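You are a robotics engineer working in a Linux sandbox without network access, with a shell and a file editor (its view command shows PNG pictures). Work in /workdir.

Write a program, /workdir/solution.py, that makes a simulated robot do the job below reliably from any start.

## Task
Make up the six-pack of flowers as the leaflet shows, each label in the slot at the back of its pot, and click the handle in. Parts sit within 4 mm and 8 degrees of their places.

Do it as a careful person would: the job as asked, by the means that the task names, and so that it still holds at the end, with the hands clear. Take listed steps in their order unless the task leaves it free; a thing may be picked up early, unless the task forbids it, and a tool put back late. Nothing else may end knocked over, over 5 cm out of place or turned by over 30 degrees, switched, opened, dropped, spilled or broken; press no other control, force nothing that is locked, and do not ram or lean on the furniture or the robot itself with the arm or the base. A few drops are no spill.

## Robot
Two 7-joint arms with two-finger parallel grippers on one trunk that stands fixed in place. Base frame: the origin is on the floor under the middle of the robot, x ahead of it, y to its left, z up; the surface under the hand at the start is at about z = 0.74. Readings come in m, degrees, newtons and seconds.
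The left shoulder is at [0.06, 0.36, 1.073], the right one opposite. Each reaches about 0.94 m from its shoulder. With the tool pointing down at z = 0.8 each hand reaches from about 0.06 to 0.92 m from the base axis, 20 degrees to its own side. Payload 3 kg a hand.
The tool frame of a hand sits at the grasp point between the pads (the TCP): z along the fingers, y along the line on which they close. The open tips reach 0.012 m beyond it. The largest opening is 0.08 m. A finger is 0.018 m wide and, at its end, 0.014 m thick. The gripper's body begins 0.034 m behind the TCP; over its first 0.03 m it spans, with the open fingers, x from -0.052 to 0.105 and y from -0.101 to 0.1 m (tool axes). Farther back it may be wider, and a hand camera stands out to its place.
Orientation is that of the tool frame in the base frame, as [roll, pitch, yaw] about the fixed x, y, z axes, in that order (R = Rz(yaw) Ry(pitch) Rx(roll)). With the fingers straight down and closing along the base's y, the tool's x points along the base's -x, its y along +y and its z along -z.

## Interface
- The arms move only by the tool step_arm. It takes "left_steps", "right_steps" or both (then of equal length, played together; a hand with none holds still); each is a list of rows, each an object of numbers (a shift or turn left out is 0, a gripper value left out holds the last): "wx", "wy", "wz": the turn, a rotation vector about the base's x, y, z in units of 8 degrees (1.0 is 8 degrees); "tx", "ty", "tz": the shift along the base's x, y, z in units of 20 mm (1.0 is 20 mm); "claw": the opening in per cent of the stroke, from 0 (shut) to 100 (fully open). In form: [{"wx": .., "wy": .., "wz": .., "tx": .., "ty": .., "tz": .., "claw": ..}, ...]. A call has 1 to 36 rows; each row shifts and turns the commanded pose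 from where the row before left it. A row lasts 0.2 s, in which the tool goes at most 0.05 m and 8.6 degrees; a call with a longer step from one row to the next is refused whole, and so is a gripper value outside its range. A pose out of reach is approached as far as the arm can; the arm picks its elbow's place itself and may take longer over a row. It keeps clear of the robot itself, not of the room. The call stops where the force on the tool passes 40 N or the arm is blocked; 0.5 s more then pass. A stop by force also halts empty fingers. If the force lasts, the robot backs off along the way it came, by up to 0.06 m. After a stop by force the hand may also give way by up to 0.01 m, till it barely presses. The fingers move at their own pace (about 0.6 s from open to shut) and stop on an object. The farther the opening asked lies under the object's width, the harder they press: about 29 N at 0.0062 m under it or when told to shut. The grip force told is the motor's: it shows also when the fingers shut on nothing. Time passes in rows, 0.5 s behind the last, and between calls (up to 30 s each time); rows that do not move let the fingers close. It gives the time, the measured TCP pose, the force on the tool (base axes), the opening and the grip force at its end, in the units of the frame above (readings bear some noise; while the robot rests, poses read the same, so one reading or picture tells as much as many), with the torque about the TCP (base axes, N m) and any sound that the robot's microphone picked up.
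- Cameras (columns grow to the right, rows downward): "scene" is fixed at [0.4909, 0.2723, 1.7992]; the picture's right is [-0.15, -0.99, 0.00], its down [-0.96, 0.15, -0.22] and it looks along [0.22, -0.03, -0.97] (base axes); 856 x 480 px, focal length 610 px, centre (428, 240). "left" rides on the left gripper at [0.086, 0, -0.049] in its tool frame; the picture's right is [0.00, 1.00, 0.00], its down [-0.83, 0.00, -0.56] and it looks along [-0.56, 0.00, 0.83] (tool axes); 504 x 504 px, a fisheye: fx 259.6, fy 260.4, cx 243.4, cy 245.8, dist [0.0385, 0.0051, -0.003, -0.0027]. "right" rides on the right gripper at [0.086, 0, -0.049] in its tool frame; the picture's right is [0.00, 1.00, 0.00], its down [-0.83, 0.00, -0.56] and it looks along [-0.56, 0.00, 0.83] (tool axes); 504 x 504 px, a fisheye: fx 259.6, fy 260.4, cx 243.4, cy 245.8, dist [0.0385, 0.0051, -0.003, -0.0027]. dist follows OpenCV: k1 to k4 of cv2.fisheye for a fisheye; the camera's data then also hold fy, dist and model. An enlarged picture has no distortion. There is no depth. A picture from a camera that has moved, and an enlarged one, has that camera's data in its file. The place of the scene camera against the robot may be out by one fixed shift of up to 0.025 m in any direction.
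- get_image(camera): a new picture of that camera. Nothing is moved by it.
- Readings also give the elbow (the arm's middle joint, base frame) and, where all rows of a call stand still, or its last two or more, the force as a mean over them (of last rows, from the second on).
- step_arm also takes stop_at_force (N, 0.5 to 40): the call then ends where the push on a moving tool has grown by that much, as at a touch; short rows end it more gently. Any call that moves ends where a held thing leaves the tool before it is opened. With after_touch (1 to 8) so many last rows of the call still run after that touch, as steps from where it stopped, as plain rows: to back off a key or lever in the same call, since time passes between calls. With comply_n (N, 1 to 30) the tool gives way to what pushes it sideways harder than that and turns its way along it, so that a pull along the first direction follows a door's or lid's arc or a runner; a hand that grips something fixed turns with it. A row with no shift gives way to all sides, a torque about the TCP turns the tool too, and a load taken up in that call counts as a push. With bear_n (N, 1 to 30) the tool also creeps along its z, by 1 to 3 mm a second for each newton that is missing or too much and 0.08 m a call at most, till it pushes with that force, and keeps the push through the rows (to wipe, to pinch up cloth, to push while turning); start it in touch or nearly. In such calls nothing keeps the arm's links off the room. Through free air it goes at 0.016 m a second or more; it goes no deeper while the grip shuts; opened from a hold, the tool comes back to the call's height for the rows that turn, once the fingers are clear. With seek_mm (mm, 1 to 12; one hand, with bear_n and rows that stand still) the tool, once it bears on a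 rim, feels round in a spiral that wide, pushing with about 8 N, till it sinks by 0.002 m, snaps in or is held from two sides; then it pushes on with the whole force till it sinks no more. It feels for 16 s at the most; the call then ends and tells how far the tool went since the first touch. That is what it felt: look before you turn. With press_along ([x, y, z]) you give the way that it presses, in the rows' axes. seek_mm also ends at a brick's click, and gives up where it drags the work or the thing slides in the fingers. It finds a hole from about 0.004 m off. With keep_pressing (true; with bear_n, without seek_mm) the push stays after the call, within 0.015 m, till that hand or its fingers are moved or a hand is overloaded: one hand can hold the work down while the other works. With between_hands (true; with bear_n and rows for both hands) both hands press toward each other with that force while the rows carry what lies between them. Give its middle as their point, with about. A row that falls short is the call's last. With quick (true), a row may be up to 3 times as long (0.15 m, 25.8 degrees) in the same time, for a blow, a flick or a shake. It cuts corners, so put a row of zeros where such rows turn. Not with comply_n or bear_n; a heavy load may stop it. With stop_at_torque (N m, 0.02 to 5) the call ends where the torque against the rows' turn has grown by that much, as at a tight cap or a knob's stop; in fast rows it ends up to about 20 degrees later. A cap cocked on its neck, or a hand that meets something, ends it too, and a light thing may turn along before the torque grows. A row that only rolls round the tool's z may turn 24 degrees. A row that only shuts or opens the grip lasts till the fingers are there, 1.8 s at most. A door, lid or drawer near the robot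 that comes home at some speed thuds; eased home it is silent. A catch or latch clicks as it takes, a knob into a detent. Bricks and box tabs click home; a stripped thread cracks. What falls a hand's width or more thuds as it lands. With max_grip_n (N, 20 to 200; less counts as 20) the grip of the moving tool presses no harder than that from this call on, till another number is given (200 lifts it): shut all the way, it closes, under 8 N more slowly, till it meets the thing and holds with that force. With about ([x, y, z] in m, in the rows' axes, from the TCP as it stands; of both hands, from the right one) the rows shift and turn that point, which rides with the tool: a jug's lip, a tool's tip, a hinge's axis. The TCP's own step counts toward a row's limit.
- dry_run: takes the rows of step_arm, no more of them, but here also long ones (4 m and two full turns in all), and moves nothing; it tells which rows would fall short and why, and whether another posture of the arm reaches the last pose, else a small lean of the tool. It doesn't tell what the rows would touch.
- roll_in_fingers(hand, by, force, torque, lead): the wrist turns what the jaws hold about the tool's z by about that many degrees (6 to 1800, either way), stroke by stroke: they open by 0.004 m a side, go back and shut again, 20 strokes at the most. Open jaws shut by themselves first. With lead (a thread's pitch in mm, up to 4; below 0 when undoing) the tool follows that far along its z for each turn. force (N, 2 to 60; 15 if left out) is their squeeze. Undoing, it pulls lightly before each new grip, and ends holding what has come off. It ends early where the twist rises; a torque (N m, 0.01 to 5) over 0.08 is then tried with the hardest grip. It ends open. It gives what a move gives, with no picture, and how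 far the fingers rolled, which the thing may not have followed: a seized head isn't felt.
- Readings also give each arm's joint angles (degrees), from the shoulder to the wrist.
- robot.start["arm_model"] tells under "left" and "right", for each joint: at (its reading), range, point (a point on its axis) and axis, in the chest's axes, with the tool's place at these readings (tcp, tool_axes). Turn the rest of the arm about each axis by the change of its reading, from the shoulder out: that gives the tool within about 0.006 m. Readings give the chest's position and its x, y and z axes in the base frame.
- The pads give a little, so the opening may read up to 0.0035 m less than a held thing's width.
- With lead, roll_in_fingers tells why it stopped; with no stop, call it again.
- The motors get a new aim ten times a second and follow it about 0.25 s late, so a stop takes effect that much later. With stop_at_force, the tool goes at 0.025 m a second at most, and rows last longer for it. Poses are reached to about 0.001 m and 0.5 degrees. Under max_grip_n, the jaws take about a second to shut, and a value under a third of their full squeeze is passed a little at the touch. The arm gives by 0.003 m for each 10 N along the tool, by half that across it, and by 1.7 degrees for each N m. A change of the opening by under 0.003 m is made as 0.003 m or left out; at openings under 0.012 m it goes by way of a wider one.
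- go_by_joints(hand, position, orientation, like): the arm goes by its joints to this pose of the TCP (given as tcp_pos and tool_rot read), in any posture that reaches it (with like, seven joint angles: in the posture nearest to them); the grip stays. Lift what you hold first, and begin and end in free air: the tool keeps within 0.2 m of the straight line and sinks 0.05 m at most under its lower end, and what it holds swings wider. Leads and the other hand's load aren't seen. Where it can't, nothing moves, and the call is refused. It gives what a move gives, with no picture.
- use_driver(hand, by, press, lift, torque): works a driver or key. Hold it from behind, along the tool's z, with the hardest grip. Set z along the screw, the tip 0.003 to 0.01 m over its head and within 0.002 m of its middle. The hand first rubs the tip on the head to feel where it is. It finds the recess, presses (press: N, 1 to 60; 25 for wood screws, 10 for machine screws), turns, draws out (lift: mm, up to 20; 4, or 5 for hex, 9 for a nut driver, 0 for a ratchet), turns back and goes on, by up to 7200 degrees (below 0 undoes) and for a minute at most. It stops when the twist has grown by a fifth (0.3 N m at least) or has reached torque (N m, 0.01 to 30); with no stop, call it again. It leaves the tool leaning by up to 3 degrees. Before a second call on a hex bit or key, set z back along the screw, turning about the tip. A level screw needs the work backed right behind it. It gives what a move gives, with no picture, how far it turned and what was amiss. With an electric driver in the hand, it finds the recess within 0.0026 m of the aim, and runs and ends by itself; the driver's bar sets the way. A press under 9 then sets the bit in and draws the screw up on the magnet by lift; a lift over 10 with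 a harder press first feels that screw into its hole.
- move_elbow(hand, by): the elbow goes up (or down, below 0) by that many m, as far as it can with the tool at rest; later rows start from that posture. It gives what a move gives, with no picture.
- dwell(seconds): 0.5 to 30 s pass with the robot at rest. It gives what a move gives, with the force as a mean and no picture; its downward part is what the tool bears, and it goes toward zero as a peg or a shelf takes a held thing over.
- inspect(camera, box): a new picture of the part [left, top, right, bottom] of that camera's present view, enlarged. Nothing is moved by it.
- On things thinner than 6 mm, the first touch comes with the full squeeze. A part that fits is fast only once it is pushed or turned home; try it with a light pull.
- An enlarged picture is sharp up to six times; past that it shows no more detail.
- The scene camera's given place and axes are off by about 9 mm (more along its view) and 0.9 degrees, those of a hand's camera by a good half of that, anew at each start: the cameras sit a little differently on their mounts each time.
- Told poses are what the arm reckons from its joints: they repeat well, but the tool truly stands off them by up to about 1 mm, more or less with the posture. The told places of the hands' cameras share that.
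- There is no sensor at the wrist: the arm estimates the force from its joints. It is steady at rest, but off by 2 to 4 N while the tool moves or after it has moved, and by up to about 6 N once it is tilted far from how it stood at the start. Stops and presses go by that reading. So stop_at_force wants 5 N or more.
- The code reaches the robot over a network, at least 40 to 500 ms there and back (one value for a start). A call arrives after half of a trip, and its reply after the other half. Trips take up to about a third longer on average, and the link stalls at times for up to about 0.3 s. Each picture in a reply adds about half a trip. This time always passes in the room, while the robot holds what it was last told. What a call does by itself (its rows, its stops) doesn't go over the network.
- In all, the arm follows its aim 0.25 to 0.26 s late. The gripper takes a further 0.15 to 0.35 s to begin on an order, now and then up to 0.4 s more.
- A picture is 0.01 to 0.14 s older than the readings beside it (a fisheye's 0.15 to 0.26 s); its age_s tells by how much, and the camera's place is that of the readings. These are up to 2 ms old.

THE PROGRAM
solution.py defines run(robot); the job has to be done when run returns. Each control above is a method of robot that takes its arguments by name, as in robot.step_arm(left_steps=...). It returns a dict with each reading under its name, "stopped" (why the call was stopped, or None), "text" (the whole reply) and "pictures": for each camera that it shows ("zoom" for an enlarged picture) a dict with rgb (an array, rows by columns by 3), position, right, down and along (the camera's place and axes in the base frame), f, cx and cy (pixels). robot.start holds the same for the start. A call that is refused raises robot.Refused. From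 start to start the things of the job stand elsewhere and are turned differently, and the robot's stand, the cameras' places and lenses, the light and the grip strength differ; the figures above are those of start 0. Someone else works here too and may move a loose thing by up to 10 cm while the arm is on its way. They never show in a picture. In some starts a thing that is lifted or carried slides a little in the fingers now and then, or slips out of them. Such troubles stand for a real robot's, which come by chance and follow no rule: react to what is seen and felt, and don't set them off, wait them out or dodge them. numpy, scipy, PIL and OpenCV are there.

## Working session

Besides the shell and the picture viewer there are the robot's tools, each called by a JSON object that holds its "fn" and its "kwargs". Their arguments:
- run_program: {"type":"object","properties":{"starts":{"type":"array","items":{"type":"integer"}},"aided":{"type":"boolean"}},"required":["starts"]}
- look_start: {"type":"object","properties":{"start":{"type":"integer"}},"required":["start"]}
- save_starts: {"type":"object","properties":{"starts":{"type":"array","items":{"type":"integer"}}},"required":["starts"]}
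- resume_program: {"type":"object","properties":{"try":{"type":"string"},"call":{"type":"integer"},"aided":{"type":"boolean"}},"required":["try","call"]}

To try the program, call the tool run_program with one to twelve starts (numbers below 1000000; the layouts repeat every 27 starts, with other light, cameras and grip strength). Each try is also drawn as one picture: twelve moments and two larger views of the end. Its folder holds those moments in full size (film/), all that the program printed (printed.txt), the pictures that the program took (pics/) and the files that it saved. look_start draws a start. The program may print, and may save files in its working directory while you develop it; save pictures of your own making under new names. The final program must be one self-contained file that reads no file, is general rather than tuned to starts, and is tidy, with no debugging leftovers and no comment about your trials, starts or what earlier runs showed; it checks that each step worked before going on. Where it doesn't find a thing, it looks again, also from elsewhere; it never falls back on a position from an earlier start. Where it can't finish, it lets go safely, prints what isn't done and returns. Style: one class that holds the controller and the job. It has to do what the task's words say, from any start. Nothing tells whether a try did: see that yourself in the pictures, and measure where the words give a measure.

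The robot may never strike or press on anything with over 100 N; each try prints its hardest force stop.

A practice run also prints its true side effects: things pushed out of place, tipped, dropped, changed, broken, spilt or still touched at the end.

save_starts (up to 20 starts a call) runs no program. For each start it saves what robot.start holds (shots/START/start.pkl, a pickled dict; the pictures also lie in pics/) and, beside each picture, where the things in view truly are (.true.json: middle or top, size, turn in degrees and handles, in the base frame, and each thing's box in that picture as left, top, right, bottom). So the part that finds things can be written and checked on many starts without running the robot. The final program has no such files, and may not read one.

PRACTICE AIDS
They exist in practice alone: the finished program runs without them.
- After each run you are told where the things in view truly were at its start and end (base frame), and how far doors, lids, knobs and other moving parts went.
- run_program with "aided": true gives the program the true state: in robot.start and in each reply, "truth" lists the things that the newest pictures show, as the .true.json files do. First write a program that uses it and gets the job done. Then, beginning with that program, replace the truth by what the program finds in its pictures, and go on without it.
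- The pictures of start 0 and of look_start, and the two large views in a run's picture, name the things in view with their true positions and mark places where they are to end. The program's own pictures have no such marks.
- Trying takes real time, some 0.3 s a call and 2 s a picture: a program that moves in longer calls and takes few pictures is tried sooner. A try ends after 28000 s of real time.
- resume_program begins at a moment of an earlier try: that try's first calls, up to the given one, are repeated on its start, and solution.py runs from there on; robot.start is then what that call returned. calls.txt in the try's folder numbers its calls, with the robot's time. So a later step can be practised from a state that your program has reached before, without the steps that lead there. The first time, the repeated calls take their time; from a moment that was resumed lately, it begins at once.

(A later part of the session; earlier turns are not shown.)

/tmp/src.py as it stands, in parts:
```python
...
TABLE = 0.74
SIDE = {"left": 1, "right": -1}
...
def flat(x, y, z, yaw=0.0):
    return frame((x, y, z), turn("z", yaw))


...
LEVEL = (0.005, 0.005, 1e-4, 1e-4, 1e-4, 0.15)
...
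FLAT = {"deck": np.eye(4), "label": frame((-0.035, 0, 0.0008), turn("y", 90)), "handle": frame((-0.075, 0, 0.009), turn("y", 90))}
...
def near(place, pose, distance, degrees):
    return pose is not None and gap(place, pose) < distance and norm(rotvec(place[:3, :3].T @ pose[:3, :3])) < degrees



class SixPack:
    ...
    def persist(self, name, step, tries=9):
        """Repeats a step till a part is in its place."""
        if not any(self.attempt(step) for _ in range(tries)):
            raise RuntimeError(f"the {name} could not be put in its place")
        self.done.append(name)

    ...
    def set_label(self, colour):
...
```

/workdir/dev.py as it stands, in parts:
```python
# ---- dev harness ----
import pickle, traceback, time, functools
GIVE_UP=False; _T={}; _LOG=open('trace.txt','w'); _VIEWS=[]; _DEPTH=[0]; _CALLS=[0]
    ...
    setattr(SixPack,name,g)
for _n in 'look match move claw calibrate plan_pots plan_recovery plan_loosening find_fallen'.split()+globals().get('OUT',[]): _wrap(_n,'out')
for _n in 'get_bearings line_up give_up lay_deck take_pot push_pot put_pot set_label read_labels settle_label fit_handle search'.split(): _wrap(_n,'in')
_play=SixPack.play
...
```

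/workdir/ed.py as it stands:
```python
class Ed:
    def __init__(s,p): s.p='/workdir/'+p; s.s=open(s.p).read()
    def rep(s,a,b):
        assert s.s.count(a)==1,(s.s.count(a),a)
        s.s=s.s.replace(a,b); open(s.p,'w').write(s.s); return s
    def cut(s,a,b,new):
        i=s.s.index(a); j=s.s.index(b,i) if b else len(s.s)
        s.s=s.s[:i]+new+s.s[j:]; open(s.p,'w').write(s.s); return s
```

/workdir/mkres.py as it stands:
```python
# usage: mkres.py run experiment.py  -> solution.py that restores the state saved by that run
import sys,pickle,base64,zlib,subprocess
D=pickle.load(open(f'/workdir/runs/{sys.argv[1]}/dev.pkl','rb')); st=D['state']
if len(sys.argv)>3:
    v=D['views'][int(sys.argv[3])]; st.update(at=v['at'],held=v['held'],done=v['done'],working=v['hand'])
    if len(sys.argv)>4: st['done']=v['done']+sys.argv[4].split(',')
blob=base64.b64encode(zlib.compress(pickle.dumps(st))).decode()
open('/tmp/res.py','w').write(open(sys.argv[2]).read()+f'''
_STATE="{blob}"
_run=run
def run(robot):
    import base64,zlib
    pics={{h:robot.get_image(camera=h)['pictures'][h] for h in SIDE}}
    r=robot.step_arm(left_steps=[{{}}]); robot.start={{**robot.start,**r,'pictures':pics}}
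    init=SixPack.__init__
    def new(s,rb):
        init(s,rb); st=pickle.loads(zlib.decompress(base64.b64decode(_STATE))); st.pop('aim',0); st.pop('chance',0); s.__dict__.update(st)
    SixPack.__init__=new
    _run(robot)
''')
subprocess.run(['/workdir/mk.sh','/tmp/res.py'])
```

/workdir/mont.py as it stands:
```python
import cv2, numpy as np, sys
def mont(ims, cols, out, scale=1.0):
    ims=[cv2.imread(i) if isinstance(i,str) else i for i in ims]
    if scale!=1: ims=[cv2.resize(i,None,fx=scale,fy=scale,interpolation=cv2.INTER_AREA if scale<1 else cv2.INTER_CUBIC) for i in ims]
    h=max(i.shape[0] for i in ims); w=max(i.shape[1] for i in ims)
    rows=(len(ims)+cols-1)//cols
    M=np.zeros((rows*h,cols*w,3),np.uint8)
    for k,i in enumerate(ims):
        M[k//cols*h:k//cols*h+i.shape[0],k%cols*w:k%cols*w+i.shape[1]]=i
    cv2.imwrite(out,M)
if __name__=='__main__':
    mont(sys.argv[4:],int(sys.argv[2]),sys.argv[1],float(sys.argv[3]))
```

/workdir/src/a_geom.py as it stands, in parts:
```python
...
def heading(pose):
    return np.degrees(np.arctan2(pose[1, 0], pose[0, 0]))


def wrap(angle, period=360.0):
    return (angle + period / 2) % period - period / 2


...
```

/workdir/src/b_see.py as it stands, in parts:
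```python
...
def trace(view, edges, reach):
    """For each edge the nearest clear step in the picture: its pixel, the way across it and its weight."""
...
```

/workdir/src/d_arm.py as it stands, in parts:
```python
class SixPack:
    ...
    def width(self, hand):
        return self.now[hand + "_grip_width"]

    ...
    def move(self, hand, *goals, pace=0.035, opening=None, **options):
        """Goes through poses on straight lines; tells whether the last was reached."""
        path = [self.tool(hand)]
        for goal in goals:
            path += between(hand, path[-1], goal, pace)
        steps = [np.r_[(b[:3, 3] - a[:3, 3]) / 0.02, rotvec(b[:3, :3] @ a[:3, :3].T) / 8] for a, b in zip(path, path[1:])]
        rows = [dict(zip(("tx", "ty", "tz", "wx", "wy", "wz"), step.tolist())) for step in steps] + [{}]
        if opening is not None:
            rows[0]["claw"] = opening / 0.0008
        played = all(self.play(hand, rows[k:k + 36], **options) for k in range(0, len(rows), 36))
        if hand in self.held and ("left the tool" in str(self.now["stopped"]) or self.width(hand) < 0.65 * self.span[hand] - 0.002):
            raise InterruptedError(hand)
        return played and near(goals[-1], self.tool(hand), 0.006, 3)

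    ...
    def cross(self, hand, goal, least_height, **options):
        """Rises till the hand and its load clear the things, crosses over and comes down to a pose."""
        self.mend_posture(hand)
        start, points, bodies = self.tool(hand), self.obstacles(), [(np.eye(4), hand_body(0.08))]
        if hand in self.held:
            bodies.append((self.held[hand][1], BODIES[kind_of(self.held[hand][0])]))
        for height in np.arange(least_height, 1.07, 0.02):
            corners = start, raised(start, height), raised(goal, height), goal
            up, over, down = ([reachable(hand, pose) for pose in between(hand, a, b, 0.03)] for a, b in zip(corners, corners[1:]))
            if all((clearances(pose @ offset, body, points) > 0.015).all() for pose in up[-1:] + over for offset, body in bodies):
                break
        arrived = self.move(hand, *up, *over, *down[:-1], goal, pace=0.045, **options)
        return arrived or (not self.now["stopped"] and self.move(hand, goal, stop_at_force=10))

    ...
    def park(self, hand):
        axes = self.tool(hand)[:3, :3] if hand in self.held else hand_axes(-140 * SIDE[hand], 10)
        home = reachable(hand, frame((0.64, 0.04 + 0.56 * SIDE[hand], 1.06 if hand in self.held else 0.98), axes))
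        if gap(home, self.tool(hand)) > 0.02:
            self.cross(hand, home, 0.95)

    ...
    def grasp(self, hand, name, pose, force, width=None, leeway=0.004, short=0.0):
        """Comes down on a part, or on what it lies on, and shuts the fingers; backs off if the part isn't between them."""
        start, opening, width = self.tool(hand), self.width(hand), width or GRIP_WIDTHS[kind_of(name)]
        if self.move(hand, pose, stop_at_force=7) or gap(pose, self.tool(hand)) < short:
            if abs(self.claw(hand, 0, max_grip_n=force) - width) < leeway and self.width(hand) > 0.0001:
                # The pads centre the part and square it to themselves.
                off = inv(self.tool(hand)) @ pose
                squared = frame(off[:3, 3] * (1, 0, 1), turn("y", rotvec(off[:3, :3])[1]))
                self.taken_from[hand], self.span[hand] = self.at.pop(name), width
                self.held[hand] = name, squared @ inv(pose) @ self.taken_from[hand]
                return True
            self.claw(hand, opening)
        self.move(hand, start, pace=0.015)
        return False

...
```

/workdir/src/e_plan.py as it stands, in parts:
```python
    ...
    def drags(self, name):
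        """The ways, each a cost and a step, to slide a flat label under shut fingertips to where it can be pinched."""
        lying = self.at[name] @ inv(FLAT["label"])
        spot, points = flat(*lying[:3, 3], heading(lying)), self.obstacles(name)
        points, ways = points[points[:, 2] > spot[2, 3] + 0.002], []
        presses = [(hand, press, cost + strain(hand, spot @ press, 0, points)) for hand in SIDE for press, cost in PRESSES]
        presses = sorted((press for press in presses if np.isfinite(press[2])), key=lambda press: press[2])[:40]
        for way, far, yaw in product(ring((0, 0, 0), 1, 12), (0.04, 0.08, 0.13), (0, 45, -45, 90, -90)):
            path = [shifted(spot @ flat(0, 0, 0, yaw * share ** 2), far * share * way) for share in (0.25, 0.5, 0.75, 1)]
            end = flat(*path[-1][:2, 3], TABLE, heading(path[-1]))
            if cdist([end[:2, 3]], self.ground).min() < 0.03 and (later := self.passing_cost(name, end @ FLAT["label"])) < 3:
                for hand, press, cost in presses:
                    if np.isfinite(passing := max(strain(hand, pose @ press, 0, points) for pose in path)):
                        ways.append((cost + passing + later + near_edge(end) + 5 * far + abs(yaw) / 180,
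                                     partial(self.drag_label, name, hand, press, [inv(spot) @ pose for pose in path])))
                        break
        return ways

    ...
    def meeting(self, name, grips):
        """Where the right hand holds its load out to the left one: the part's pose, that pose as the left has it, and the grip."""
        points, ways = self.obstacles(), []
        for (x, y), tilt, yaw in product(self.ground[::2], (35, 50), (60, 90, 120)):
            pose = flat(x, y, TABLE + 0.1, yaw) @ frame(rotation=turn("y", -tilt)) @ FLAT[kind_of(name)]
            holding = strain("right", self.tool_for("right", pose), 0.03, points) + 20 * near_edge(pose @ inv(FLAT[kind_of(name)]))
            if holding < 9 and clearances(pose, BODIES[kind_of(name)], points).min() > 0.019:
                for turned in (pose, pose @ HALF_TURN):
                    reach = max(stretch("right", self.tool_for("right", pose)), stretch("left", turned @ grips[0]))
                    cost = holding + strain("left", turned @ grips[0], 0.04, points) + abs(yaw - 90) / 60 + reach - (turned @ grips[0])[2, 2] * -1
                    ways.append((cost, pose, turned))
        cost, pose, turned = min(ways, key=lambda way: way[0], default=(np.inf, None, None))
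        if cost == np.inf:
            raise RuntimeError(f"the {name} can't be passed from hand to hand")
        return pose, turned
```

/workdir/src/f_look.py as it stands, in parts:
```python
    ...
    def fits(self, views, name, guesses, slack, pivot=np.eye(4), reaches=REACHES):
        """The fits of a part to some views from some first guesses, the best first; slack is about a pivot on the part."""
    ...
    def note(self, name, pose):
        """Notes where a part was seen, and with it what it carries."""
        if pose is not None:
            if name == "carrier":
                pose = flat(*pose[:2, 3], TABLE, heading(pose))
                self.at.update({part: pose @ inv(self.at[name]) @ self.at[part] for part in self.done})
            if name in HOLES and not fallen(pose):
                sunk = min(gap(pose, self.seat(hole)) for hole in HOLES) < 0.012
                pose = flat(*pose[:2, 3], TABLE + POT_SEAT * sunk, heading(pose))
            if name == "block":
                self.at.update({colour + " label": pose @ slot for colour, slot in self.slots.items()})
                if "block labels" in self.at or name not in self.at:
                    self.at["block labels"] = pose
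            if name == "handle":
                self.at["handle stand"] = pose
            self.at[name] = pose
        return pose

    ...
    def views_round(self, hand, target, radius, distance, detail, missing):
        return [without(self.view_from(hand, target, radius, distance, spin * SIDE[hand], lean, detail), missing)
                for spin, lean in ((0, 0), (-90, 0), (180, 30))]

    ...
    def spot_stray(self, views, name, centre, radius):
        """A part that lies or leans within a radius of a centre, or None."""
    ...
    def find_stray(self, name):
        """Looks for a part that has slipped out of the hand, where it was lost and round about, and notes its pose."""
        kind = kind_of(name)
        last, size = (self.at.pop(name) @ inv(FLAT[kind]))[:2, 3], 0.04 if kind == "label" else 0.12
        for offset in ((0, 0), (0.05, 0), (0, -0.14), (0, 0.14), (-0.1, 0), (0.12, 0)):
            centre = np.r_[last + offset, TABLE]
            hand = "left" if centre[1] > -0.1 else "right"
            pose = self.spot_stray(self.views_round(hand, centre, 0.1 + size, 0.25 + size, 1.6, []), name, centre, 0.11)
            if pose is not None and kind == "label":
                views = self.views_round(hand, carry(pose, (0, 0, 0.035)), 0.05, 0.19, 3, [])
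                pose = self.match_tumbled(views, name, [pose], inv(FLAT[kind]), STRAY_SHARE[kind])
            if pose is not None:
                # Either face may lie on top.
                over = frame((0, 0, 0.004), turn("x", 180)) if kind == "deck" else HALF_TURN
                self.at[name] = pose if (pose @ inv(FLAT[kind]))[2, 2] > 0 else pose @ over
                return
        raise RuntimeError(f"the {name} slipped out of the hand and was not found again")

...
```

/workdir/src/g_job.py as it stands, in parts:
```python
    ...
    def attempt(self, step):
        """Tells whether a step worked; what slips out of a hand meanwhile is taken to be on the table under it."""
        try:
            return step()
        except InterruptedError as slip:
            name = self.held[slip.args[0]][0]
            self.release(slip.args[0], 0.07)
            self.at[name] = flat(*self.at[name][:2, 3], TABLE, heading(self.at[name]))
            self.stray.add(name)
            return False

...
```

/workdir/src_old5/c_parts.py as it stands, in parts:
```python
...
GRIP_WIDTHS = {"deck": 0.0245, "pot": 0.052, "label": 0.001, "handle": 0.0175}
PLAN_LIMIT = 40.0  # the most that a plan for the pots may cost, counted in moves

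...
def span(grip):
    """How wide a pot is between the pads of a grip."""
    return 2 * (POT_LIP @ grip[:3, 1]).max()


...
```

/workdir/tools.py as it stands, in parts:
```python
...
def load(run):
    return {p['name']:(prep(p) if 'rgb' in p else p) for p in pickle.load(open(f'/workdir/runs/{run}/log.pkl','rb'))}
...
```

```bash
cd /workdir && python3 -c "
import pickle,numpy as np
D=pickle.load(open('runs/036_start83/dev.pkl','rb')); st=D['state']
print(st.keys()); print({k:v[:3,3].round(3).tolist() for k,v in st['slots'].items()}); 
for i in range(92,len(D['views'])):
    v=D['views'][i]; print(i,v['call'],list(v['at']),list(v['held']),v['done'])
" | cut -c1-400 | head -14; tail -30 runs/036_start83/trace.txt | cut -c1-200; sed -n 285,300p runs/036_start83/calls.txt | cut -c1-200; cat tools.py; cat t12.py; cat sm.py; cat sd.py
```

```text
dict_keys(['mount', 'fix', 'white', 'at', 'held', 'taken_from', 'ground', 'slots', 'done', 'working', 'chance'])
{'orange': [-0.024, 0.055, 0.005], 'red': [-0.024, 0.0, 0.005], 'white': [-0.024, -0.055, 0.005], 'purple': [0.024, 0.055, 0.005], 'pink': [0.024, 0.0, 0.005], 'yellow': [0.024, -0.055, 0.005]}
92 280 ['carrier', 'handle stand', 'handle', 'block', 'empty deck', 'deck', 'yellow', 'purple', 'red', 'white', 'pink', 'orange', 'purple label', 'yellow label', 'red label', 'pink label'] ['left'] ['deck', 'yellow', 'purple', 'red', 'white', 'pink', 'orange', 'purple label', 'yellow label', 'red label', 'pink label']
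93 285 ['carrier', 'handle stand', 'handle', 'block', 'empty deck', 'deck', 'yellow', 'purple', 'red', 'white', 'pink', 'orange', 'purple label', 'yellow label', 'red label', 'pink label', 'orange label'] [] ['deck', 'yellow', 'purple', 'red', 'white', 'pink', 'orange', 'purple label', 'yellow label', 'red label', 'pink label']
94 287 ['carrier', 'handle stand', 'handle', 'block', 'empty deck', 'deck', 'yellow', 'purple', 'red', 'white', 'pink', 'orange', 'purple label', 'yellow label', 'red label', 'pink label', 'orange label'] [] ['deck', 'yellow', 'purple', 'red', 'white', 'pink', 'orange', 'purple label', 'yellow label', 'red label', 'pink label', 'orange label']
95 295 ['carrier', 'handle stand', 'handle', 'block', 'empty deck', 'deck', 'yellow', 'purple', 'red', 'white', 'pink', 'orange', 'purple label', 'yellow label', 'red label', 'pink label', 'orange label', 'white label'] [] ['deck', 'yellow', 'purple', 'red', 'white', 'pink', 'orange', 'purple label', 'yellow label', 'red label', 'pink label', 'orange label']
96 301 ['carrier', 'handle stand', 'handle', 'block', 'empty deck', 'deck', 'yellow', 'purple', 'red', 'white', 'pink', 'orange', 'purple label', 'yellow label', 'red label', 'pink label', 'orange label'] ['left'] ['deck', 'yellow', 'purple', 'red', 'white', 'pink', 'orange', 'purple label', 'yellow label', 'red label', 'pink label', 'orange label']
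97 303 ['carrier', 'handle stand', 'handle', 'block', 'empty deck', 'deck', 'yellow', 'purple', 'red', 'white', 'pink', 'orange', 'purple label', 'yellow label', 'red label', 'pink label', 'orange label'] ['left'] ['deck', 'yellow', 'purple', 'red', 'white', 'pink', 'orange', 'purple label', 'yellow label', 'red label', 'pink label', 'orange label']
98 305 ['carrier', 'handle stand', 'handle', 'block', 'empty deck', 'deck', 'yellow', 'purple', 'red', 'white', 'pink', 'orange', 'purple label', 'yellow label', 'red label', 'pink label', 'orange label'] ['left'] ['deck', 'yellow', 'purple', 'red', 'white', 'pink', 'orange', 'purple label', 'yellow label', 'red label', 'pink label', 'orange label']
99 307 ['carrier', 'handle stand', 'handle', 'block', 'empty deck', 'deck', 'yellow', 'purple', 'red', 'white', 'pink', 'orange', 'purple label', 'yellow label', 'red label', 'pink label', 'orange label'] ['left'] ['deck', 'yellow', 'purple', 'red', 'white', 'pink', 'orange', 'purple label', 'yellow label', 'red label', 'pink label', 'orange label']
100 309 ['carrier', 'handle stand', 'handle', 'block', 'empty deck', 'deck', 'yellow', 'purple', 'red', 'white', 'pink', 'orange', 'purple label', 'yellow label', 'red label', 'pink label', 'orange label'] ['left'] ['deck', 'yellow', 'purple', 'red', 'white', 'pink', 'orange', 'purple label', 'yellow label', 'red label', 'pink label', 'orange label']
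101 311 ['carrier', 'handle stand', 'handle', 'block', 'empty deck', 'deck', 'yellow', 'purple', 'red', 'white', 'pink', 'orange', 'purple label', 'yellow label', 'red label', 'pink label', 'orange label'] ['left'] ['deck', 'yellow', 'purple', 'red', 'white', 'pink', 'orange', 'purple label', 'yellow label', 'red label', 'pink label', 'orange label']
102 313 ['carrier', 'handle stand', 'handle', 'block', 'empty deck', 'deck', 'yellow', 'purple', 'red', 'white', 'pink', 'orange', 'purple label', 'yellow label', 'red label', 'pink label', 'orange label'] ['left'] ['deck', 'yellow', 'purple', 'red', 'white', 'pink', 'orange', 'purple label', 'yellow label', 'red label', 'pink label', 'orange label']
103 315 ['carrier', 'handle stand', 'handle', 'block', 'empty deck', 'deck', 'yellow', 'purple', 'red', 'white', 'pink', 'orange', 'purple label', 'yellow label', 'red label', 'pink label', 'orange label'] ['left'] ['deck', 'yellow', 'purple', 'red', 'white', 'pink', 'orange', 'purple label', 'yellow label', 'red label', 'pink label', 'orange label']
303 > set_label white
304  > line_up 0.003
305     HELD white label true-believed(tool) [-243.     6.1  103.1] tilt 90 believed 0.3 w 0
305   match v98 white label None 0.11
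307    HELD white label true-believed(tool) [-242.1    6.5  183. ] tilt 90 believed 0.3 w 0
307  match v99 carrier [745.6 202.7 740.0|0.0 0.0 2.3] 0.94
307 < set_label False
307 > set_label white
308  > line_up 0.003
309     HELD white label true-believed(tool) [-244.8    7.2  100.3] tilt 90 believed 0.4 w 0
309   match v100 white label None 0.11
311    HELD white label true-believed(tool) [-245.2    7.8  180.4] tilt 90 believed 0.4 w 0
311  match v101 carrier [745.9 202.5 740.1|-0.0 0.0 2.3] 0.94
311 < set_label False
311 > set_label white
312  > line_up 0.003
313     HELD white label true-believed(tool) [-242.1    7.9  103.2] tilt 90 believed 0.3 w 0
313   match v102 white label None 0.09
315    HELD white label true-believed(tool) [-241.5    7.8  183.5] tilt 90 believed 0.3 w 0
315  match v103 carrier [745.7 202.4 740.0|0.0 0.0 2.3] 0.94
315 < set_label False
315 > set_label white
316  > line_up 0.003
317     HELD white label true-believed(tool) [-244.1    6.6  100.8] tilt 90 believed 0.4 w 0
317   match v104 white label None 0.15
319    HELD white label true-believed(tool) [-244.5    6.9  181.1] tilt 90 believed 0.4 w 0
319  match v105 carrier [745.8 202.5 740.0|-0.0 0.0 2.3] 0.94
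319 < set_label False
319 Error RuntimeError('the white label could not be put in its place')
319 end (deck yellow purple red white pink orange purple label) {left[2.3 0.5 9.9|0.2 0.2 0.4] right[-2.3 -1.8 -10.9|-0.9 -0.1 0.0]} clock 615.3
285 569.8 s inspect
286 574.7 s step_arm
287 574.8 s inspect
288 576.1 s step_arm
289 577.6 s step_arm
290 578.9 s step_arm
291 580.5 s step_arm
292 583.0 s step_arm
293 584.4 s step_arm
294 587.4 s step_arm
295 587.5 s inspect
296 588.8 s step_arm
297 590.4 s step_arm
298 591.6 s step_arm
299 593.3 s step_arm
300 598.1 s step_arm
import glob, pickle, sys, time, os
import numpy as np, cv2
from mont import mont
np.set_printoptions(suppress=True,linewidth=200,precision=3)
SRC=''.join(open(f).read() for f in sorted(glob.glob('/workdir/src/*.py'))); open('/tmp/src.py','w').write(SRC); exec(compile(SRC,'/tmp/src.py','exec'))
def prep(v,fix=np.eye(4)):
    im=v['rgb'].astype('f'); v['image']=cv2.GaussianBlur(im,(0,0),0.8); v['pose']=v['told']@fix; return v
def load(run):
    return {p['name']:(prep(p) if 'rgb' in p else p) for p in pickle.load(open(f'/workdir/runs/{run}/log.pkl','rb'))}
def tpose(t,z=None): return flat(*t['centre'][:2],t['foot_top_z'][0] if z is None else z,wrap(t['yaw']+90))
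def show(p): return '[%.1f %.1f %.1f | %.1f %.1f %.1f]'%(*(p[:3,3]*1000),*Rotation.from_matrix(p[:3,:3]).as_euler('xyz',degrees=True))
def draw(v,P,k=1,im=None,col=(0,0,255)):
    if im is None: im=cv2.resize(v['rgb'][...,::-1],None,fx=k,fy=k,interpolation=cv2.INTER_CUBIC)
    for u in project(v,np.asarray(P)[:,:3]):
        if np.all(abs(u)<2000): cv2.circle(im,tuple(np.round(((u+.5)*k-.5)*8).astype(int)),7,col,-1,cv2.LINE_AA,3)
    return im
def white(v):
    px=v['image'][::4,::4].reshape(-1,3); l=px.sum(1); sat=(px.max(1)-px.min(1))/(px.max(1)+1)
    sel=(l>np.percentile(l,45))&(l<np.percentile(l,90)); sel&=sat<=np.percentile(sat[sel],70)
    v['white']=np.median(px[sel],0); return v
def rect(v,pose,xr,yr,ppm=5,grid=10,gamma=1):
    xs=np.arange(xr[0],xr[1],1/ppm); ys=np.arange(yr[1],yr[0],-1/ppm)
    X,Y=np.meshgrid(xs,ys); P=carry(pose,np.stack([X,Y,X*0],-1)/1000)
    uv=project(v,P).astype('f')
    im=cv2.remap(v['rgb'][...,::-1].copy(),uv[...,0],uv[...,1],cv2.INTER_CUBIC)
    im=((im/255)**gamma*255).astype('u1')
    if grid:
        o=im.copy()
        for x in range(int(np.ceil(xr[0]/grid))*grid,int(xr[1]),grid):
            u=int(round((x-xr[0])*ppm)); cv2.line(o,(u,0),(u,9999),(255,255,0))
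            for i in (im,o): cv2.putText(i,str(x),(u+1,10),0,.33,(0,0,255))
        for y in range(int(np.ceil(yr[0]/grid))*grid,int(yr[1]),grid):
            w=int(round((yr[1]-y)*ppm)); cv2.line(o,(0,w),(9999,w),(255,255,0))
            for i in (im,o): cv2.putText(i,str(y),(0,w-1),0,.33,(0,0,255))
        im=cv2.addWeighted(im,.75,o,.25,0)
    return im
FIX0=dict(left=nudge(np.r_[np.array([-0.4,-0.6,-13.2])/1000,np.radians([0.33,0.31,-0.19])]),right=nudge(np.r_[np.array([0.6,-0.35,9.0])/1000,np.radians([0.05,-0.18,0.7])]))
def views(run):
    run=rundir(run)
    D=pickle.load(open(run+'/dev.pkl','rb')); V=D['views']; F=sorted(glob.glob(run+'/pics/*_zoom.png'),key=lambda f:int(os.path.basename(f).split('_')[0]))[-len(V):]
    for v,f in zip(V,F):
        v['rgb']=cv2.imread(f)[...,::-1].copy(); k=v['shape'][0]/len(v['rgb']) if 'shape' in v else 1
        if k<1: v['raw']=v['rgb']; v['rgb']=cv2.resize(v['rgb'],v['shape'][1::-1],interpolation=cv2.INTER_AREA)
        v['image']=cv2.GaussianBlur(v['rgb'].astype('f'),(0,0),0.8)
    return V
def job(v):
    s=SixPack.__new__(SixPack); s.at=dict(v['at']); s.held=dict(v['held']); s.done=list(v['done']); s.chance=np.random.default_rng(0); s.slots={}; return s
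def tag(v,im=None):
    return cv2.putText(v['rgb'][...,::-1].copy() if im is None else im,str(v['n']),(5,25),0,.9,(0,255,255),2)
def rundir(run):
    if ':' in run: a,b=run.split(':'); return f'/workdir/runs/{a}_start{b}'
    return sorted(glob.glob(f'/workdir/runs/{run}*'))[-1]
from tools import *
# usage: "run:start:v,v run:start:v" cols scale [truth name] : overlay match poses from the trace
import re
ims=[]
for spec in sys.argv[1].split():
  r,idx=spec.rsplit(':',1); V=views(r); tr=open(rundir(r)+'/trace.txt').read()
  for i in map(int,idx.split(',')):
    v=V[i]; im=draw(v,np.zeros((0,3))); s=job(v)
    for m in re.finditer(r'match v%d ([a-z ]+) \[(\S+) (\S+) (\S+)\|(\S+) (\S+) (\S+)\]'%i,tr):
        q=list(map(float,m.groups()[1:])); P=frame(np.array(q[:3])/1000,turn('xyz',q[3:]))
        im=draw(v,carry(P,s.edges_of(m[1])(v,P)[:,:3]),1,im,(0,0,255) if m[1]=='carrier' else (255,255,0))
    ims.append(tag(v,im))
    if len(sys.argv)>4:
        for t in v.get('truth') or []:
            if any(k in t['name'] for k in sys.argv[4].split(',')) and 'leaves' not in t['name']: print(r,i,t['name'],t['centre'],t.get('yaw',0)+90,t.get('tilt'))
mont(ims,int(sys.argv[2]),'v/a.png',float(sys.argv[3]))
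# summary of runs: sm.py prefix
import sys,glob,re
for d in sorted(glob.glob(f'/workdir/runs/{sys.argv[1]}*'),key=lambda d:int(d.split('start')[-1])):
    L=open(d+'/trace.txt').read().split('\n'); print('==',d.split('/')[-1],L[-2][:4],L[-2].split('clock')[-1])
    seen_search=0
    for i,l in enumerate(L):
        k=0
        if '> search' in l: seen_search+=1; k=seen_search>2
        if any(w in l for w in('False','Error','TEXT','SLIP','SHORT','  File')) or (' None ' in l and 'match' in l): k=1
        if 'heard: snap' in l or 'SHORT' in l and ' w 0.040' in l or 'slot None' in l and 'take_pot' in [x for x in L[:i] if '> ' in x][-1]: k=0
        if 'STOP' in l:
            e=re.search(r'err \[(.*?)\]',l)[1].split(); k=not(3<float(e[2])<13 and 'touch' in l and float(re.search(r' w (\S+)',l)[1])>.01)
        if 'HELD' in l:
            e=list(map(float,re.search(r'\[(.*?)\]',l)[1].split())); t=re.search(r'tilt (\S+) believed (\S+)',l); k=max(map(abs,e))>2.6 or abs(float(t[1].replace('None','0'))-float(t[2]))>2.4
        if 'TRUE' in l and not any('release' in x or 'claw' in x for x in L[max(i-3,0):i]): k=1
        if k: print(re.sub(' +',' ',l)[:int(sys.argv[2]) if len(sys.argv)>2 else 135])
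# drop-test summary: sd.py prefix [width]
import sys,glob,re
for d in sorted(glob.glob(f'/workdir/runs/{sys.argv[1]}*'),key=lambda d:int(d.split('start')[-1])):
    L=open(d+'/trace.txt').read().split('\n'); print('==',d.split('/')[-1],L[-2][:4],L[-2].split('clock')[-1]); on=False; last=''
    for l in L:
        l=re.sub(' +',' ',l); l=re.sub(r'(-?\d+)\.\d\b',r'\1',l); k=False
        if 'DROP' in l or 'SLIP' in l: on=True; l=l.split('[')[0]; k=True
        if 'plan_pots' in l: k='None'==l.split('-> ')[-1].strip()
        if 'TRUE' in l and 'tilt 0' not in l: k=True; l=l.split(' was')[0]
        if on and any(w in l for w in('plan_recovery','False','Error','  File','find_fallen -> [','plan_loos','push_pot')): k=True
        if on and 'STOP' in l:
            e=re.search(r'err \[(.*?)\]',l)[1].split(); k=not(3<float(e[2])<13 and 'touch' in l); l=l.split(' F ')[0]
        if 'claw' in l and re.search(r' 0 -> (\S+)',l) and on: k=abs(float(l.split('-> ')[1])-.0517)>.002
        if k and l[4:]!=last: print(l[:int(sys.argv[2]) if len(sys.argv)>2 else 110]); last=l[4:]
```

```bash
cd /workdir && for d in runs/03[0-9]_start*; do [ -f $d/trace.txt ] && grep -h "HELD .* label" $d/trace.txt | awk '{print $NF}' | sort | uniq -c | tr '\n' ' ' | sed 's/  */ /g' && echo " $d"; done | grep -v '^ runs' | cut -c1-150 | tail -45; sed -n '/^29[0-5] /p' runs/036_start83/trace.txt | cut -c1-220
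```

```text
 12 0.0006  runs/032_start71
 12 0.0007  runs/032_start72
 12 0.0006  runs/032_start74
 12 0.0008  runs/032_start75
 12 0.0007  runs/032_start76
 12 0.0008  runs/032_start77
 15 0.0006  runs/032_start78
 12 0.0007  runs/035_start73
 13 0.0008  runs/035_start79
 14 0.0005  runs/036_start80
 12 0.0007  runs/036_start81
 12 0.0008  runs/036_start82
 10 0 10 0.0008  runs/036_start83
 12 0.0006  runs/036_start84
 6 0.0006 6 0.0008  runs/036_start86
 12 0.0007  runs/036_start87
 12 0.0008  runs/036_start88
 13 0.0007  runs/036_start89
290  claw left 0 -> 0.0008
292  TEXT heard: thud
292  TEXT stopped in row 10 (left hand): the held thing left the tool; the commanded pose is now the measured one
292  SLIP [657.8 50.5 940.5|-179.6 0.1 93.1] 0
293 claw left 0.07 -> 0.0699
293 > set_label white
295    TRUE white label [0.74, 0.031, 0.741] 47 tilt 90 was [0.618, -0.089, 0.78]
295  match v95 block [636.0 -32.9 740.1|0.0 0.0 4.2] 1.00
```

```bash
cd /workdir && python3 - <<'E'
from ed import Ed
Ed('src/d_arm.py').rep('''        if hand in self.held and ("left the tool" in str(self.now["stopped"]) or self.width(hand) < 0.65 * self.span[hand] - 0.002):
            raise InterruptedError(hand)
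''','''        if hand in self.held:
            if "left the tool" in str(self.now["stopped"]) or self.width(hand) < max(0.65 * self.span[hand] - 0.002, SHUT):
                raise InterruptedError(hand)
''').rep('and self.width(hand) > 0.0001:','and self.width(hand) > SHUT:')
Ed('src/c_parts.py').rep('PLAN_LIMIT = 40.0','SHUT = 0.0001  # an opening under this means that the fingers hold nothing\nPLAN_LIMIT = 40.0').rep('"handle": 0.5, "label": 0.5}','"handle": 0.5, "label": 0.62}')
Ed('src/e_plan.py').rep('''abs(yaw - 90) / 60 + reach - (turned @ grips[0])[2, 2] * -1''','''abs(yaw - 90) / 60 + reach + (turned @ grips[0])[2, 2]''')
s=open('dev.py').read()
s=s.replace("plan_loosening find_fallen'","plan_loosening find_fallen plan_regain spot_stray meeting match_tumbled'").replace("fit_handle search'","fit_handle search find_stray take_stray lay_stray drag_label pass_stray put_back'")
open('dev.py','w').write(s)
E
cat > ex.py <<'E'
def experiment(s):
    s.stray.add('white label'); s.slots={}; s.at['white label']=flat(0.658,0.05,TABLE,0)
    s.persist('white label',lambda: s.set_label('white'))
    s.persist('handle',s.fit_handle)
    for hand in SIDE: s.park(hand)
E
python3 mkres.py 036_start83 ex.py 95; ls runs | tail -3
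```

```text
038_start80
039_start80
040_start80
```

{"fn": "resume_program", "kwargs": {"try": "036_start83", "call": 295, "aided": true}}

```text
start 83: the program ran to its end; ended at 1457 s after 179 calls; force stops 0; side effects: none; picture: runs/041_start83/film.png
truly, at the start (base frame, m): plant carrier middle [0.746, 0.203, 0.758], turned -88.0 degrees; pot deck middle [0.727, 0.504, 0.758], turned -96.0 degrees; red flower middle [0.859, -0.078, 0.768], turned -92.0 degrees; red label middle [0.611, -0.034, 0.78], turned -86.0 degrees; yellow flower middle [0.736, -0.18, 0.768], turned -105.0 degrees; yellow label middle [0.666, -0.085, 0.78], turned -86.0 degrees; purple flower middle [0.764, 0.005, 0.768], turned -73.0 degrees; purple label middle [0.658, 0.025, 0.78], turned -86.0 degrees; white flower middle [0.826, -0.167, 0.768], turned -114.0 degrees; white label middle [0.618, -0.089, 0.78], turned -86.0 degrees; orange flower middle [0.757, -0.073, 0.768], turned -96.0 degrees; orange label middle [0.61, 0.021, 0.78], turned -86.0 degrees; pink flower middle [0.879, -0.002, 0.768], turned -94.0 degrees; pink label middle [0.662, -0.03, 0.78], turned -86.0 degrees; carrier handle middle [0.876, 0.46, 0.819], turned -88.0 degrees; yellow flower leaves middle [0.733, -0.177, 0.822], turned to 0.0 degrees (shut 0.0, open 75.0)
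truly, at the end (base frame, m): plant carrier middle [0.746, 0.203, 0.758], turned -88.0 degrees; pot deck middle [0.746, 0.203, 0.771], turned -88.0 degrees; red flower middle [0.779, 0.276, 0.773], turned -88.0 degrees; red label middle [0.796, 0.276, 0.809], turned -88.0 degrees; yellow flower middle [0.781, 0.205, 0.773], turned -88.0 degrees; yellow label middle [0.799, 0.206, 0.809], turned -88.0 degrees; purple flower middle [0.784, 0.132, 0.773], turned -88.0 degrees; purple label middle [0.8, 0.132, 0.809], turned -88.0 degrees; white flower middle [0.708, 0.274, 0.773], turned -88.0 degrees; white label middle [0.736, -0.002, 0.741], turned -49.0 degrees; orange flower middle [0.71, 0.201, 0.773], turned -88.0 degrees; orange label middle [0.725, 0.201, 0.809], turned -88.0 degrees; pink flower middle [0.713, 0.13, 0.773], turned -87.0 degrees; pink label middle [0.731, 0.132, 0.809], turned -87.0 degrees; carrier handle middle [0.876, 0.46, 0.819], turned -88.0 degrees; label block middle [0.636, -0.032, 0.752], turned -86.0 degrees
truly, parts that move: yellow flower leaves turns from 0 (shut) to 75 (open) degrees: 0 at the start, 0 to 0 on the way, 0 at the end; purple flower leaves turns from 0 (shut) to 75 (open) degrees: -0 at the start, -0 to -0 on the way, -0 at the end; orange flower leaves turns from 0 (shut) to 75 (open) degrees: -0 at the start, -0 to -0 on the way, -0 at the end; white flower leaves turns from 0 (shut) to 75 (open) degrees: -0 at the start, -0 to -0 on the way, -0 at the end; red flower leaves turns from 0 (shut) to 75 (open) degrees: 0 at the start, 0 to 0 on the way, 0 at the end; pink flower leaves turns from 0 (shut) to 75 (open) degrees: -0 at the start, -0 to 2.3 on the way, -0 at the end
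solution.py:1751: UserWarning: Gimbal lock detected. Setting third angle to zero since it is not possible to uniquely determine all angles.
  if isinstance(p,functools.partial): return _show(p.args)
solution.py:1757: UserWarning: Gimbal lock detected. Setting third angle to zero since it is not possible to uniquely determine all angles.
  def say(*a): _LOG.write('%3d '%_CALLS[0]+' '*_DEPTH[0]+' '.join(x if isinstance(x,str) else _show(x) for x in a)+'\n'); _LOG.flush()
 put in its place")
RuntimeError: the white label could not be put in its place
```

```bash
cd /workdir && sed -i 's/^import pickle, traceback, time, functools/import pickle, traceback, time, functools, warnings; warnings.simplefilter("ignore",UserWarning)/' dev.py && grep -v "match v\|match_tumbled" runs/041_start83/trace.txt | sed 's/  */ /g' | cut -c1-190 | head -70
```

```text
 0 > set_label white
 0 > find_stray white label
 6 spot_stray white label 0.11 -> [715.2 5.6 741.5|92.9 82.6 139.6]
 13 plan_regain white label -> (white label [-8.2 0.0 20.0|-0.0 90.0 0.0] 0.011 ([0.0 0.0 73.0|-180.0 0.0 90.0] [0.0 0.0 73.3|-180.0 5.0 90.0] [0.0 0.0 73.7|-180.0 10.0 90.0] [0.0 0.0 74.1|1
 13 > pass_stray white label [-8.2 0.0 20.0|-0.0 90.0 0.0] 0.011
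 13 > take_stray white label [715.4 5.3 740.8|86.6 85.1 133.4] right
 16 move right STOP [730.1 19.8 753.9|175.2 0.1 -133.3] err [0.5 0.4 4.8] F [-1. -0.6 -1.1] w 0.0186 3 (right hand): touch; the commanded pose now l
 17 claw right 0 -> 0
 18 claw right 0.0186 -> 0.019
 19 < take_stray False
 19 < pass_stray False
 19 < set_label False
 19 > set_label white
 19 > find_stray white label
 26 spot_stray white label 0.11 -> [715.0 6.0 741.6|87.5 83.5 134.1]
 33 plan_regain white label -> (white label [-8.2 0.0 20.0|-0.0 90.0 0.0] 0.011 ([0.0 0.0 73.0|-180.0 0.0 90.0] [0.0 0.0 73.3|-180.0 5.0 90.0] [0.0 0.0 73.7|-180.0 10.0 90.0] [0.0 0.0 74.1|1
 33 > pass_stray white label [-8.2 0.0 20.0|-0.0 90.0 0.0] 0.011
 33 > take_stray white label [715.4 6.0 740.9|87.1 84.8 133.7] right
 36 move right STOP [730.3 20.6 754.1|175.0 0.2 -133.4] err [0.7 0.6 4.9] F [-0.4 -0.7 2.1] w 0.019 3 (right hand): touch; the commanded pose now l
 37 < take_stray False
 37 < pass_stray False
 37 < set_label False
 37 > set_label white
 37 > find_stray white label
 44 spot_stray white label 0.11 -> [715.0 6.1 741.4|87.0 83.3 133.6]
 52 plan_regain white label -> (white label [-8.2 0.0 20.0|-0.0 90.0 0.0] 0.011 ([0.0 0.0 73.0|-180.0 0.0 90.0] [0.0 0.0 73.3|-180.0 5.0 90.0] [0.0 0.0 73.7|-180.0 10.0 90.0] [0.0 0.0 74.1|1
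 52 > pass_stray white label [-8.2 0.0 20.0|-0.0 90.0 0.0] 0.011
 52 > take_stray white label [715.3 6.3 741.2|84.4 85.2 131.1] right
 55 move right STOP [730.0 20.0 754.0|175.3 0.6 -133.5] err [ 0.5 -0.3 4.5] F [-0.5 -0.4 0.7] w 0.019 3 (right hand): touch; the commanded pose now l
 56 claw right 0 -> 0
 57 claw right 0.019 -> 0.019
 58 < take_stray False
 58 < pass_stray False
 58 < set_label False
 58 > set_label white
 58 > find_stray white label
 65 spot_stray white label 0.11 -> [712.9 8.3 742.5|94.9 84.2 139.8]
 72 plan_regain white label -> (white label [-8.2 0.0 20.0|-0.0 90.0 0.0] 0.011 ([0.0 0.0 73.0|-180.0 0.0 90.0] [0.0 0.0 73.3|-180.0 5.0 90.0] [0.0 0.0 73.7|-180.0 10.0 90.0] [0.0 0.0 74.1|1
 72 > pass_stray white label [-8.2 0.0 20.0|-0.0 90.0 0.0] 0.011
 72 > take_stray white label [713.2 8.4 741.2|92.2 85.4 137.2] right
 75 move right STOP [728.3 22.0 753.9|175.4 -0.4 -135.0] err [ 0.4 -0.1 4.6] F [ 0.6 -1.9 0.3] w 0.019 3 (right hand): touch; the commanded pose now l
 76 claw right 0 -> 0
 77 claw right 0.019 -> 0.019
 78 < take_stray False
 78 < pass_stray False
 78 < set_label False
 78 > set_label white
 78 > find_stray white label
 80 move_elbow left [-55.5, 18.1, 33.9, 115.2, -9.3, 40.7, -157.5]
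 86 spot_stray white label 0.11 -> [709.6 12.0 742.0|93.0 83.5 134.5]
 93 plan_regain white label -> (white label right [0.0 0.0 13.6|180.0 0.0 -120.0] ([-6.6 -7.5 0.0|0.0 0.0 0.0] [-13.2 -15.0 0.0|0.0 0.0 0.0] [-19.9 -22.5 0.0|0.0 0.0 0.0] [-26.5 -30.0 0.0|0.
 93 > drag_label white label right [0.0 0.0 13.6|180.0 0.0 -120.0]
 96 move right STOP [737.0 36.3 753.4|179.9 0.3 -78.7] err [0.8 0.9 7.4] F [ 1.9 -1.1 0.7] w 0 3 (right hand): touch; the commanded pose now l
 98 < drag_label False
 98 < set_label False
 98 > set_label white
 98 > find_stray white label
100 move_elbow left [-62.8, 20.0, 41.8, 115.0, -14.1, 41.3, -153.9]
102 TRUE white label [0.737, -0.003, 0.741] 42 tilt 90 was [0.736, 0.035, 0.741]
106 spot_stray white label 0.11 -> [709.8 -26.9 741.3|86.5 84.5 128.4]
107 move_elbow left [31.0, 32.6, -1.4, 99.2, -33.2, 25.3, -122.9]
114 plan_regain white label -> (white label [-8.2 0.0 20.0|-0.0 90.0 0.0] 0.011 ([0.0 0.0 73.0|-180.0 0.0 90.0] [0.0 0.0 73.3|-180.0 5.0 90.0] [0.0 0.0 73.7|-180.0 10.0 90.0] [0.0 0.0 74.1|1
114 > pass_stray white label [-8.2 0.0 20.0|-0.0 90.0 0.0] 0.011
114 > take_stray white label [710.0 -26.5 741.3|87.6 85.2 129.4] right
117 move right STOP [725.4 -14.2 753.9|175.3 0.0 -138.2] err [ 0. -0.5 4.4] F [-1.5 1.5 0.8] w 0.0186 3 (right hand): touch; the commanded pose now l
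118 claw right 0 -> 0
119 claw right 0.0186 -> 0.019
120 < take_stray False
120 < pass_stray False
120 < set_label False
```

```bash
cd /workdir && python3 - <<'E'
from ed import Ed
Ed('src/f_look.py').rep('''                self.at[name] = pose if (pose @ inv(FLAT[kind]))[2, 2] > 0 else pose @ over
                return
''','''                pose = pose if (pose @ inv(FLAT[kind]))[2, 2] > 0 else pose @ over
                level = levelled(pose @ inv(FLAT[kind]))
                if near(level, pose @ inv(FLAT[kind]), 0.003, 12):
                    pose = self.fits(views, name, [level @ FLAT[kind]], LEVEL, inv(FLAT[kind]))[0][0]
                self.at[name] = pose
                return
''').rep('''            pose = self.spot_stray(self.views_round(hand, centre, 0.1 + size, 0.25 + size, 1.6, []), name, centre, 0.11)
''','''            views = self.views_round(hand, centre, 0.1 + size, 0.25 + size, 1.6, [])
            pose = self.spot_stray(views, name, centre, 0.11)
''').rep("pose = flat(*pose[:2, 3], TABLE, heading(pose))\n                self.at.update({part","pose = levelled(pose)\n                self.at.update({part")
Ed('src/a_geom.py').rep('''def wrap(''','''def levelled(pose):
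    """The pose on the table under a pose."""
    return flat(*pose[:2, 3], TABLE, heading(pose))


def wrap(''')
Ed('src/g_job.py').rep("flat(*self.at[name][:2, 3], TABLE, heading(self.at[name]))","levelled(self.at[name])")
Ed('src/e_plan.py').rep("flat(*path[-1][:2, 3], TABLE, heading(path[-1]))","levelled(path[-1])")
E
python3 mkres.py 036_start83 ex.py 95
cat > tr.sh <<'E'
#!/bin/sh
# compact trace of a run
grep -v "match v\|match_tumbled\|move_elbow" /workdir/runs/$1/trace.txt | sed 's/  */ /g; s/(left hand)//; s/(right hand)//; s/; the commanded.*//' | cut -c1-${2:-150}
E
chmod +x tr.sh
```

```text
(no output)
```

{"fn": "resume_program", "kwargs": {"try": "036_start83", "call": 295, "aided": true}}

```text
start 83: the program ran to its end; ended at 772 s after 61 calls; force stops 0; side effects: none; picture: runs/042_start83/film.png
truly, at the start (base frame, m): plant carrier middle [0.746, 0.203, 0.758], turned -88.0 degrees; pot deck middle [0.727, 0.504, 0.758], turned -96.0 degrees; red flower middle [0.859, -0.078, 0.768], turned -92.0 degrees; red label middle [0.611, -0.034, 0.78], turned -86.0 degrees; yellow flower middle [0.736, -0.18, 0.768], turned -105.0 degrees; yellow label middle [0.666, -0.085, 0.78], turned -86.0 degrees; purple flower middle [0.764, 0.005, 0.768], turned -73.0 degrees; purple label middle [0.658, 0.025, 0.78], turned -86.0 degrees; white flower middle [0.826, -0.167, 0.768], turned -114.0 degrees; white label middle [0.618, -0.089, 0.78], turned -86.0 degrees; orange flower middle [0.757, -0.073, 0.768], turned -96.0 degrees; orange label middle [0.61, 0.021, 0.78], turned -86.0 degrees; pink flower middle [0.879, -0.002, 0.768], turned -94.0 degrees; pink label middle [0.662, -0.03, 0.78], turned -86.0 degrees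; carrier handle middle [0.876, 0.46, 0.819], turned -88.0 degrees; yellow flower leaves middle [0.733, -0.177, 0.822], turned to 0.0 degrees (shut 0.0, open 75.0)
truly, at the end (base frame, m): plant carrier middle [0.746, 0.202, 0.758], turned -88.0 degrees; pot deck middle [0.746, 0.203, 0.771], turned -88.0 degrees; red flower middle [0.779, 0.275, 0.773], turned -88.0 degrees; red label middle [0.794, 0.276, 0.809], turned -88.0 degrees; yellow flower middle [0.781, 0.205, 0.773], turned -88.0 degrees; yellow label middle [0.797, 0.205, 0.809], turned -88.0 degrees; purple flower middle [0.784, 0.132, 0.773], turned -88.0 degrees; purple label middle [0.802, 0.132, 0.809], turned -88.0 degrees; white flower middle [0.708, 0.274, 0.773], turned -88.0 degrees; white label middle [0.725, 0.274, 0.809], turned -88.0 degrees; orange flower middle [0.71, 0.201, 0.773], turned -88.0 degrees; orange label middle [0.727, 0.201, 0.809], turned -88.0 degrees; pink flower middle [0.713, 0.129, 0.773], turned -87.0 degrees; pink label middle [0.731, 0.132, 0.809], turned -87.0 degrees; carrier handle middle [0.746, 0.202, 0.82], turned -88.0 degrees; deck rest middle [0.727, 0.504, 0.748], turned -96.0 degrees
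truly, parts that move: yellow flower leaves turns from 0 (shut) to 75 (open) degrees: 0 at the start, 0 to 0 on the way, 0 at the end; pink flower leaves turns from 0 (shut) to 75 (open) degrees: -0 at the start, -0 to -0 on the way, -0 at the end; white flower leaves turns from 0 (shut) to 75 (open) degrees: -0 at the start, -0 to -0 on the way, -0 at the end; red flower leaves turns from 0 (shut) to 75 (open) degrees: 0 at the start, 0 to 0 on the way, 0 at the end
```

```bash
cd /workdir && ./tr.sh 042_start83 | head -60
```

```text
 0 > set_label white
 0 > find_stray white label
 6 spot_stray white label 0.11 -> [715.6 5.8 741.4|99.6 84.3 146.1]
 13 plan_regain white label -> (white label [-8.2 0.0 20.0|-0.0 90.0 0.0] 0.011 ([0.0 0.0 73.0|-180.0 0.0 90.0] [0.0 0.0 73.3|-180.0 5.0 90.0] [0.0 0.
 13 > pass_stray white label [-8.2 0.0 20.0|-0.0 90.0 0.0] 0.011
 13 > take_stray white label [715.3 5.7 740.7|-176.0 90.0 -129.2] right
 16 move right STOP [728.8 19.6 752.1|180.0 0.0 -133.2] err [-0.2 -0.7 3.2] F [-1.3 1.1 1.2] w 0.0186 3 : touch
 17 claw right 0 -> 0.0103
 18 < take_stray True
 18 meeting white label -> ([703.9 -100.6 813.7|-0.0 40.0 90.0] [703.9 -100.6 813.7|-0.0 40.0 90.0])
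 22 claw left 0 -> 0.0008
 23 claw right 0.031 -> 0.0312
 26 < pass_stray True
 27 > line_up 0.003
 28 HELD white label true-believed(tool) [ 0.5 -0.2 0.5] tilt 0 believed 0.4 w 0.0008
 30 HELD white label true-believed(tool) [ 0.3 0.6 -0.2] tilt 0 believed 0.5 w 0.0008
 30 < line_up [723.9 274.8 796.0|0.0 0.0 1.8]
 32 claw left 0.008 -> 0.0072
 33 > settle_label white
 35 TRUE white label [0.725, 0.275, 0.809] 2 tilt 1 was [0.725, 0.275, 0.834]
 37 < settle_label True
 37 < set_label True
 37 > fit_handle
 42 claw left 0 -> 0.0175
 45 > line_up 0.005
 46 HELD handle true-believed(tool) [-0.3 0.4 -0.3] tilt 0 believed 0.3 w 0.0175
 47 HELD handle true-believed(tool) [-0.3 0.4 -0.3] tilt 0 believed 0.3 w 0.0175
 48 HELD handle true-believed(tool) [-0.3 0.4 -0.3] tilt 0 believed 0.3 w 0.0175
 50 HELD handle true-believed(tool) [-1.2 0.3 -0.7] tilt 0 believed 0.3 w 0.0175
 51 HELD handle true-believed(tool) [-1.2 0.3 -0.7] tilt 0 believed 0.3 w 0.0175
 52 HELD handle true-believed(tool) [-1.2 0.3 -0.7] tilt 0 believed 0.3 w 0.0175
 52 < line_up [745.7 202.7 776.0|0.0 0.0 2.3]
 53 move left STOP [745.9 202.7 890.1|154.5 -0.2 92.2] err [0.5 0.1 4.7] F [-0.6 -0.8 2.3] w 0.0175 11 : touch
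 54 TEXT heard: snap
 55 claw left 0.04 -> 0.0403
 56 move left SHORT [746.0 202.7 961.0|154.5 0.1 92.4] err [ 0.2 -0.5 -7.5] F [-0.2 -0.7 0.4] w 0.0403 
 56 < fit_handle True
 58 end (deck yellow purple red white pink orange purple label) {left[2.3 0.5 9.9|0.2 0.2 0.4] right[-2.3 -1.8 -10.9|-0.9 -0.1 0.0]} clock 771.9
```

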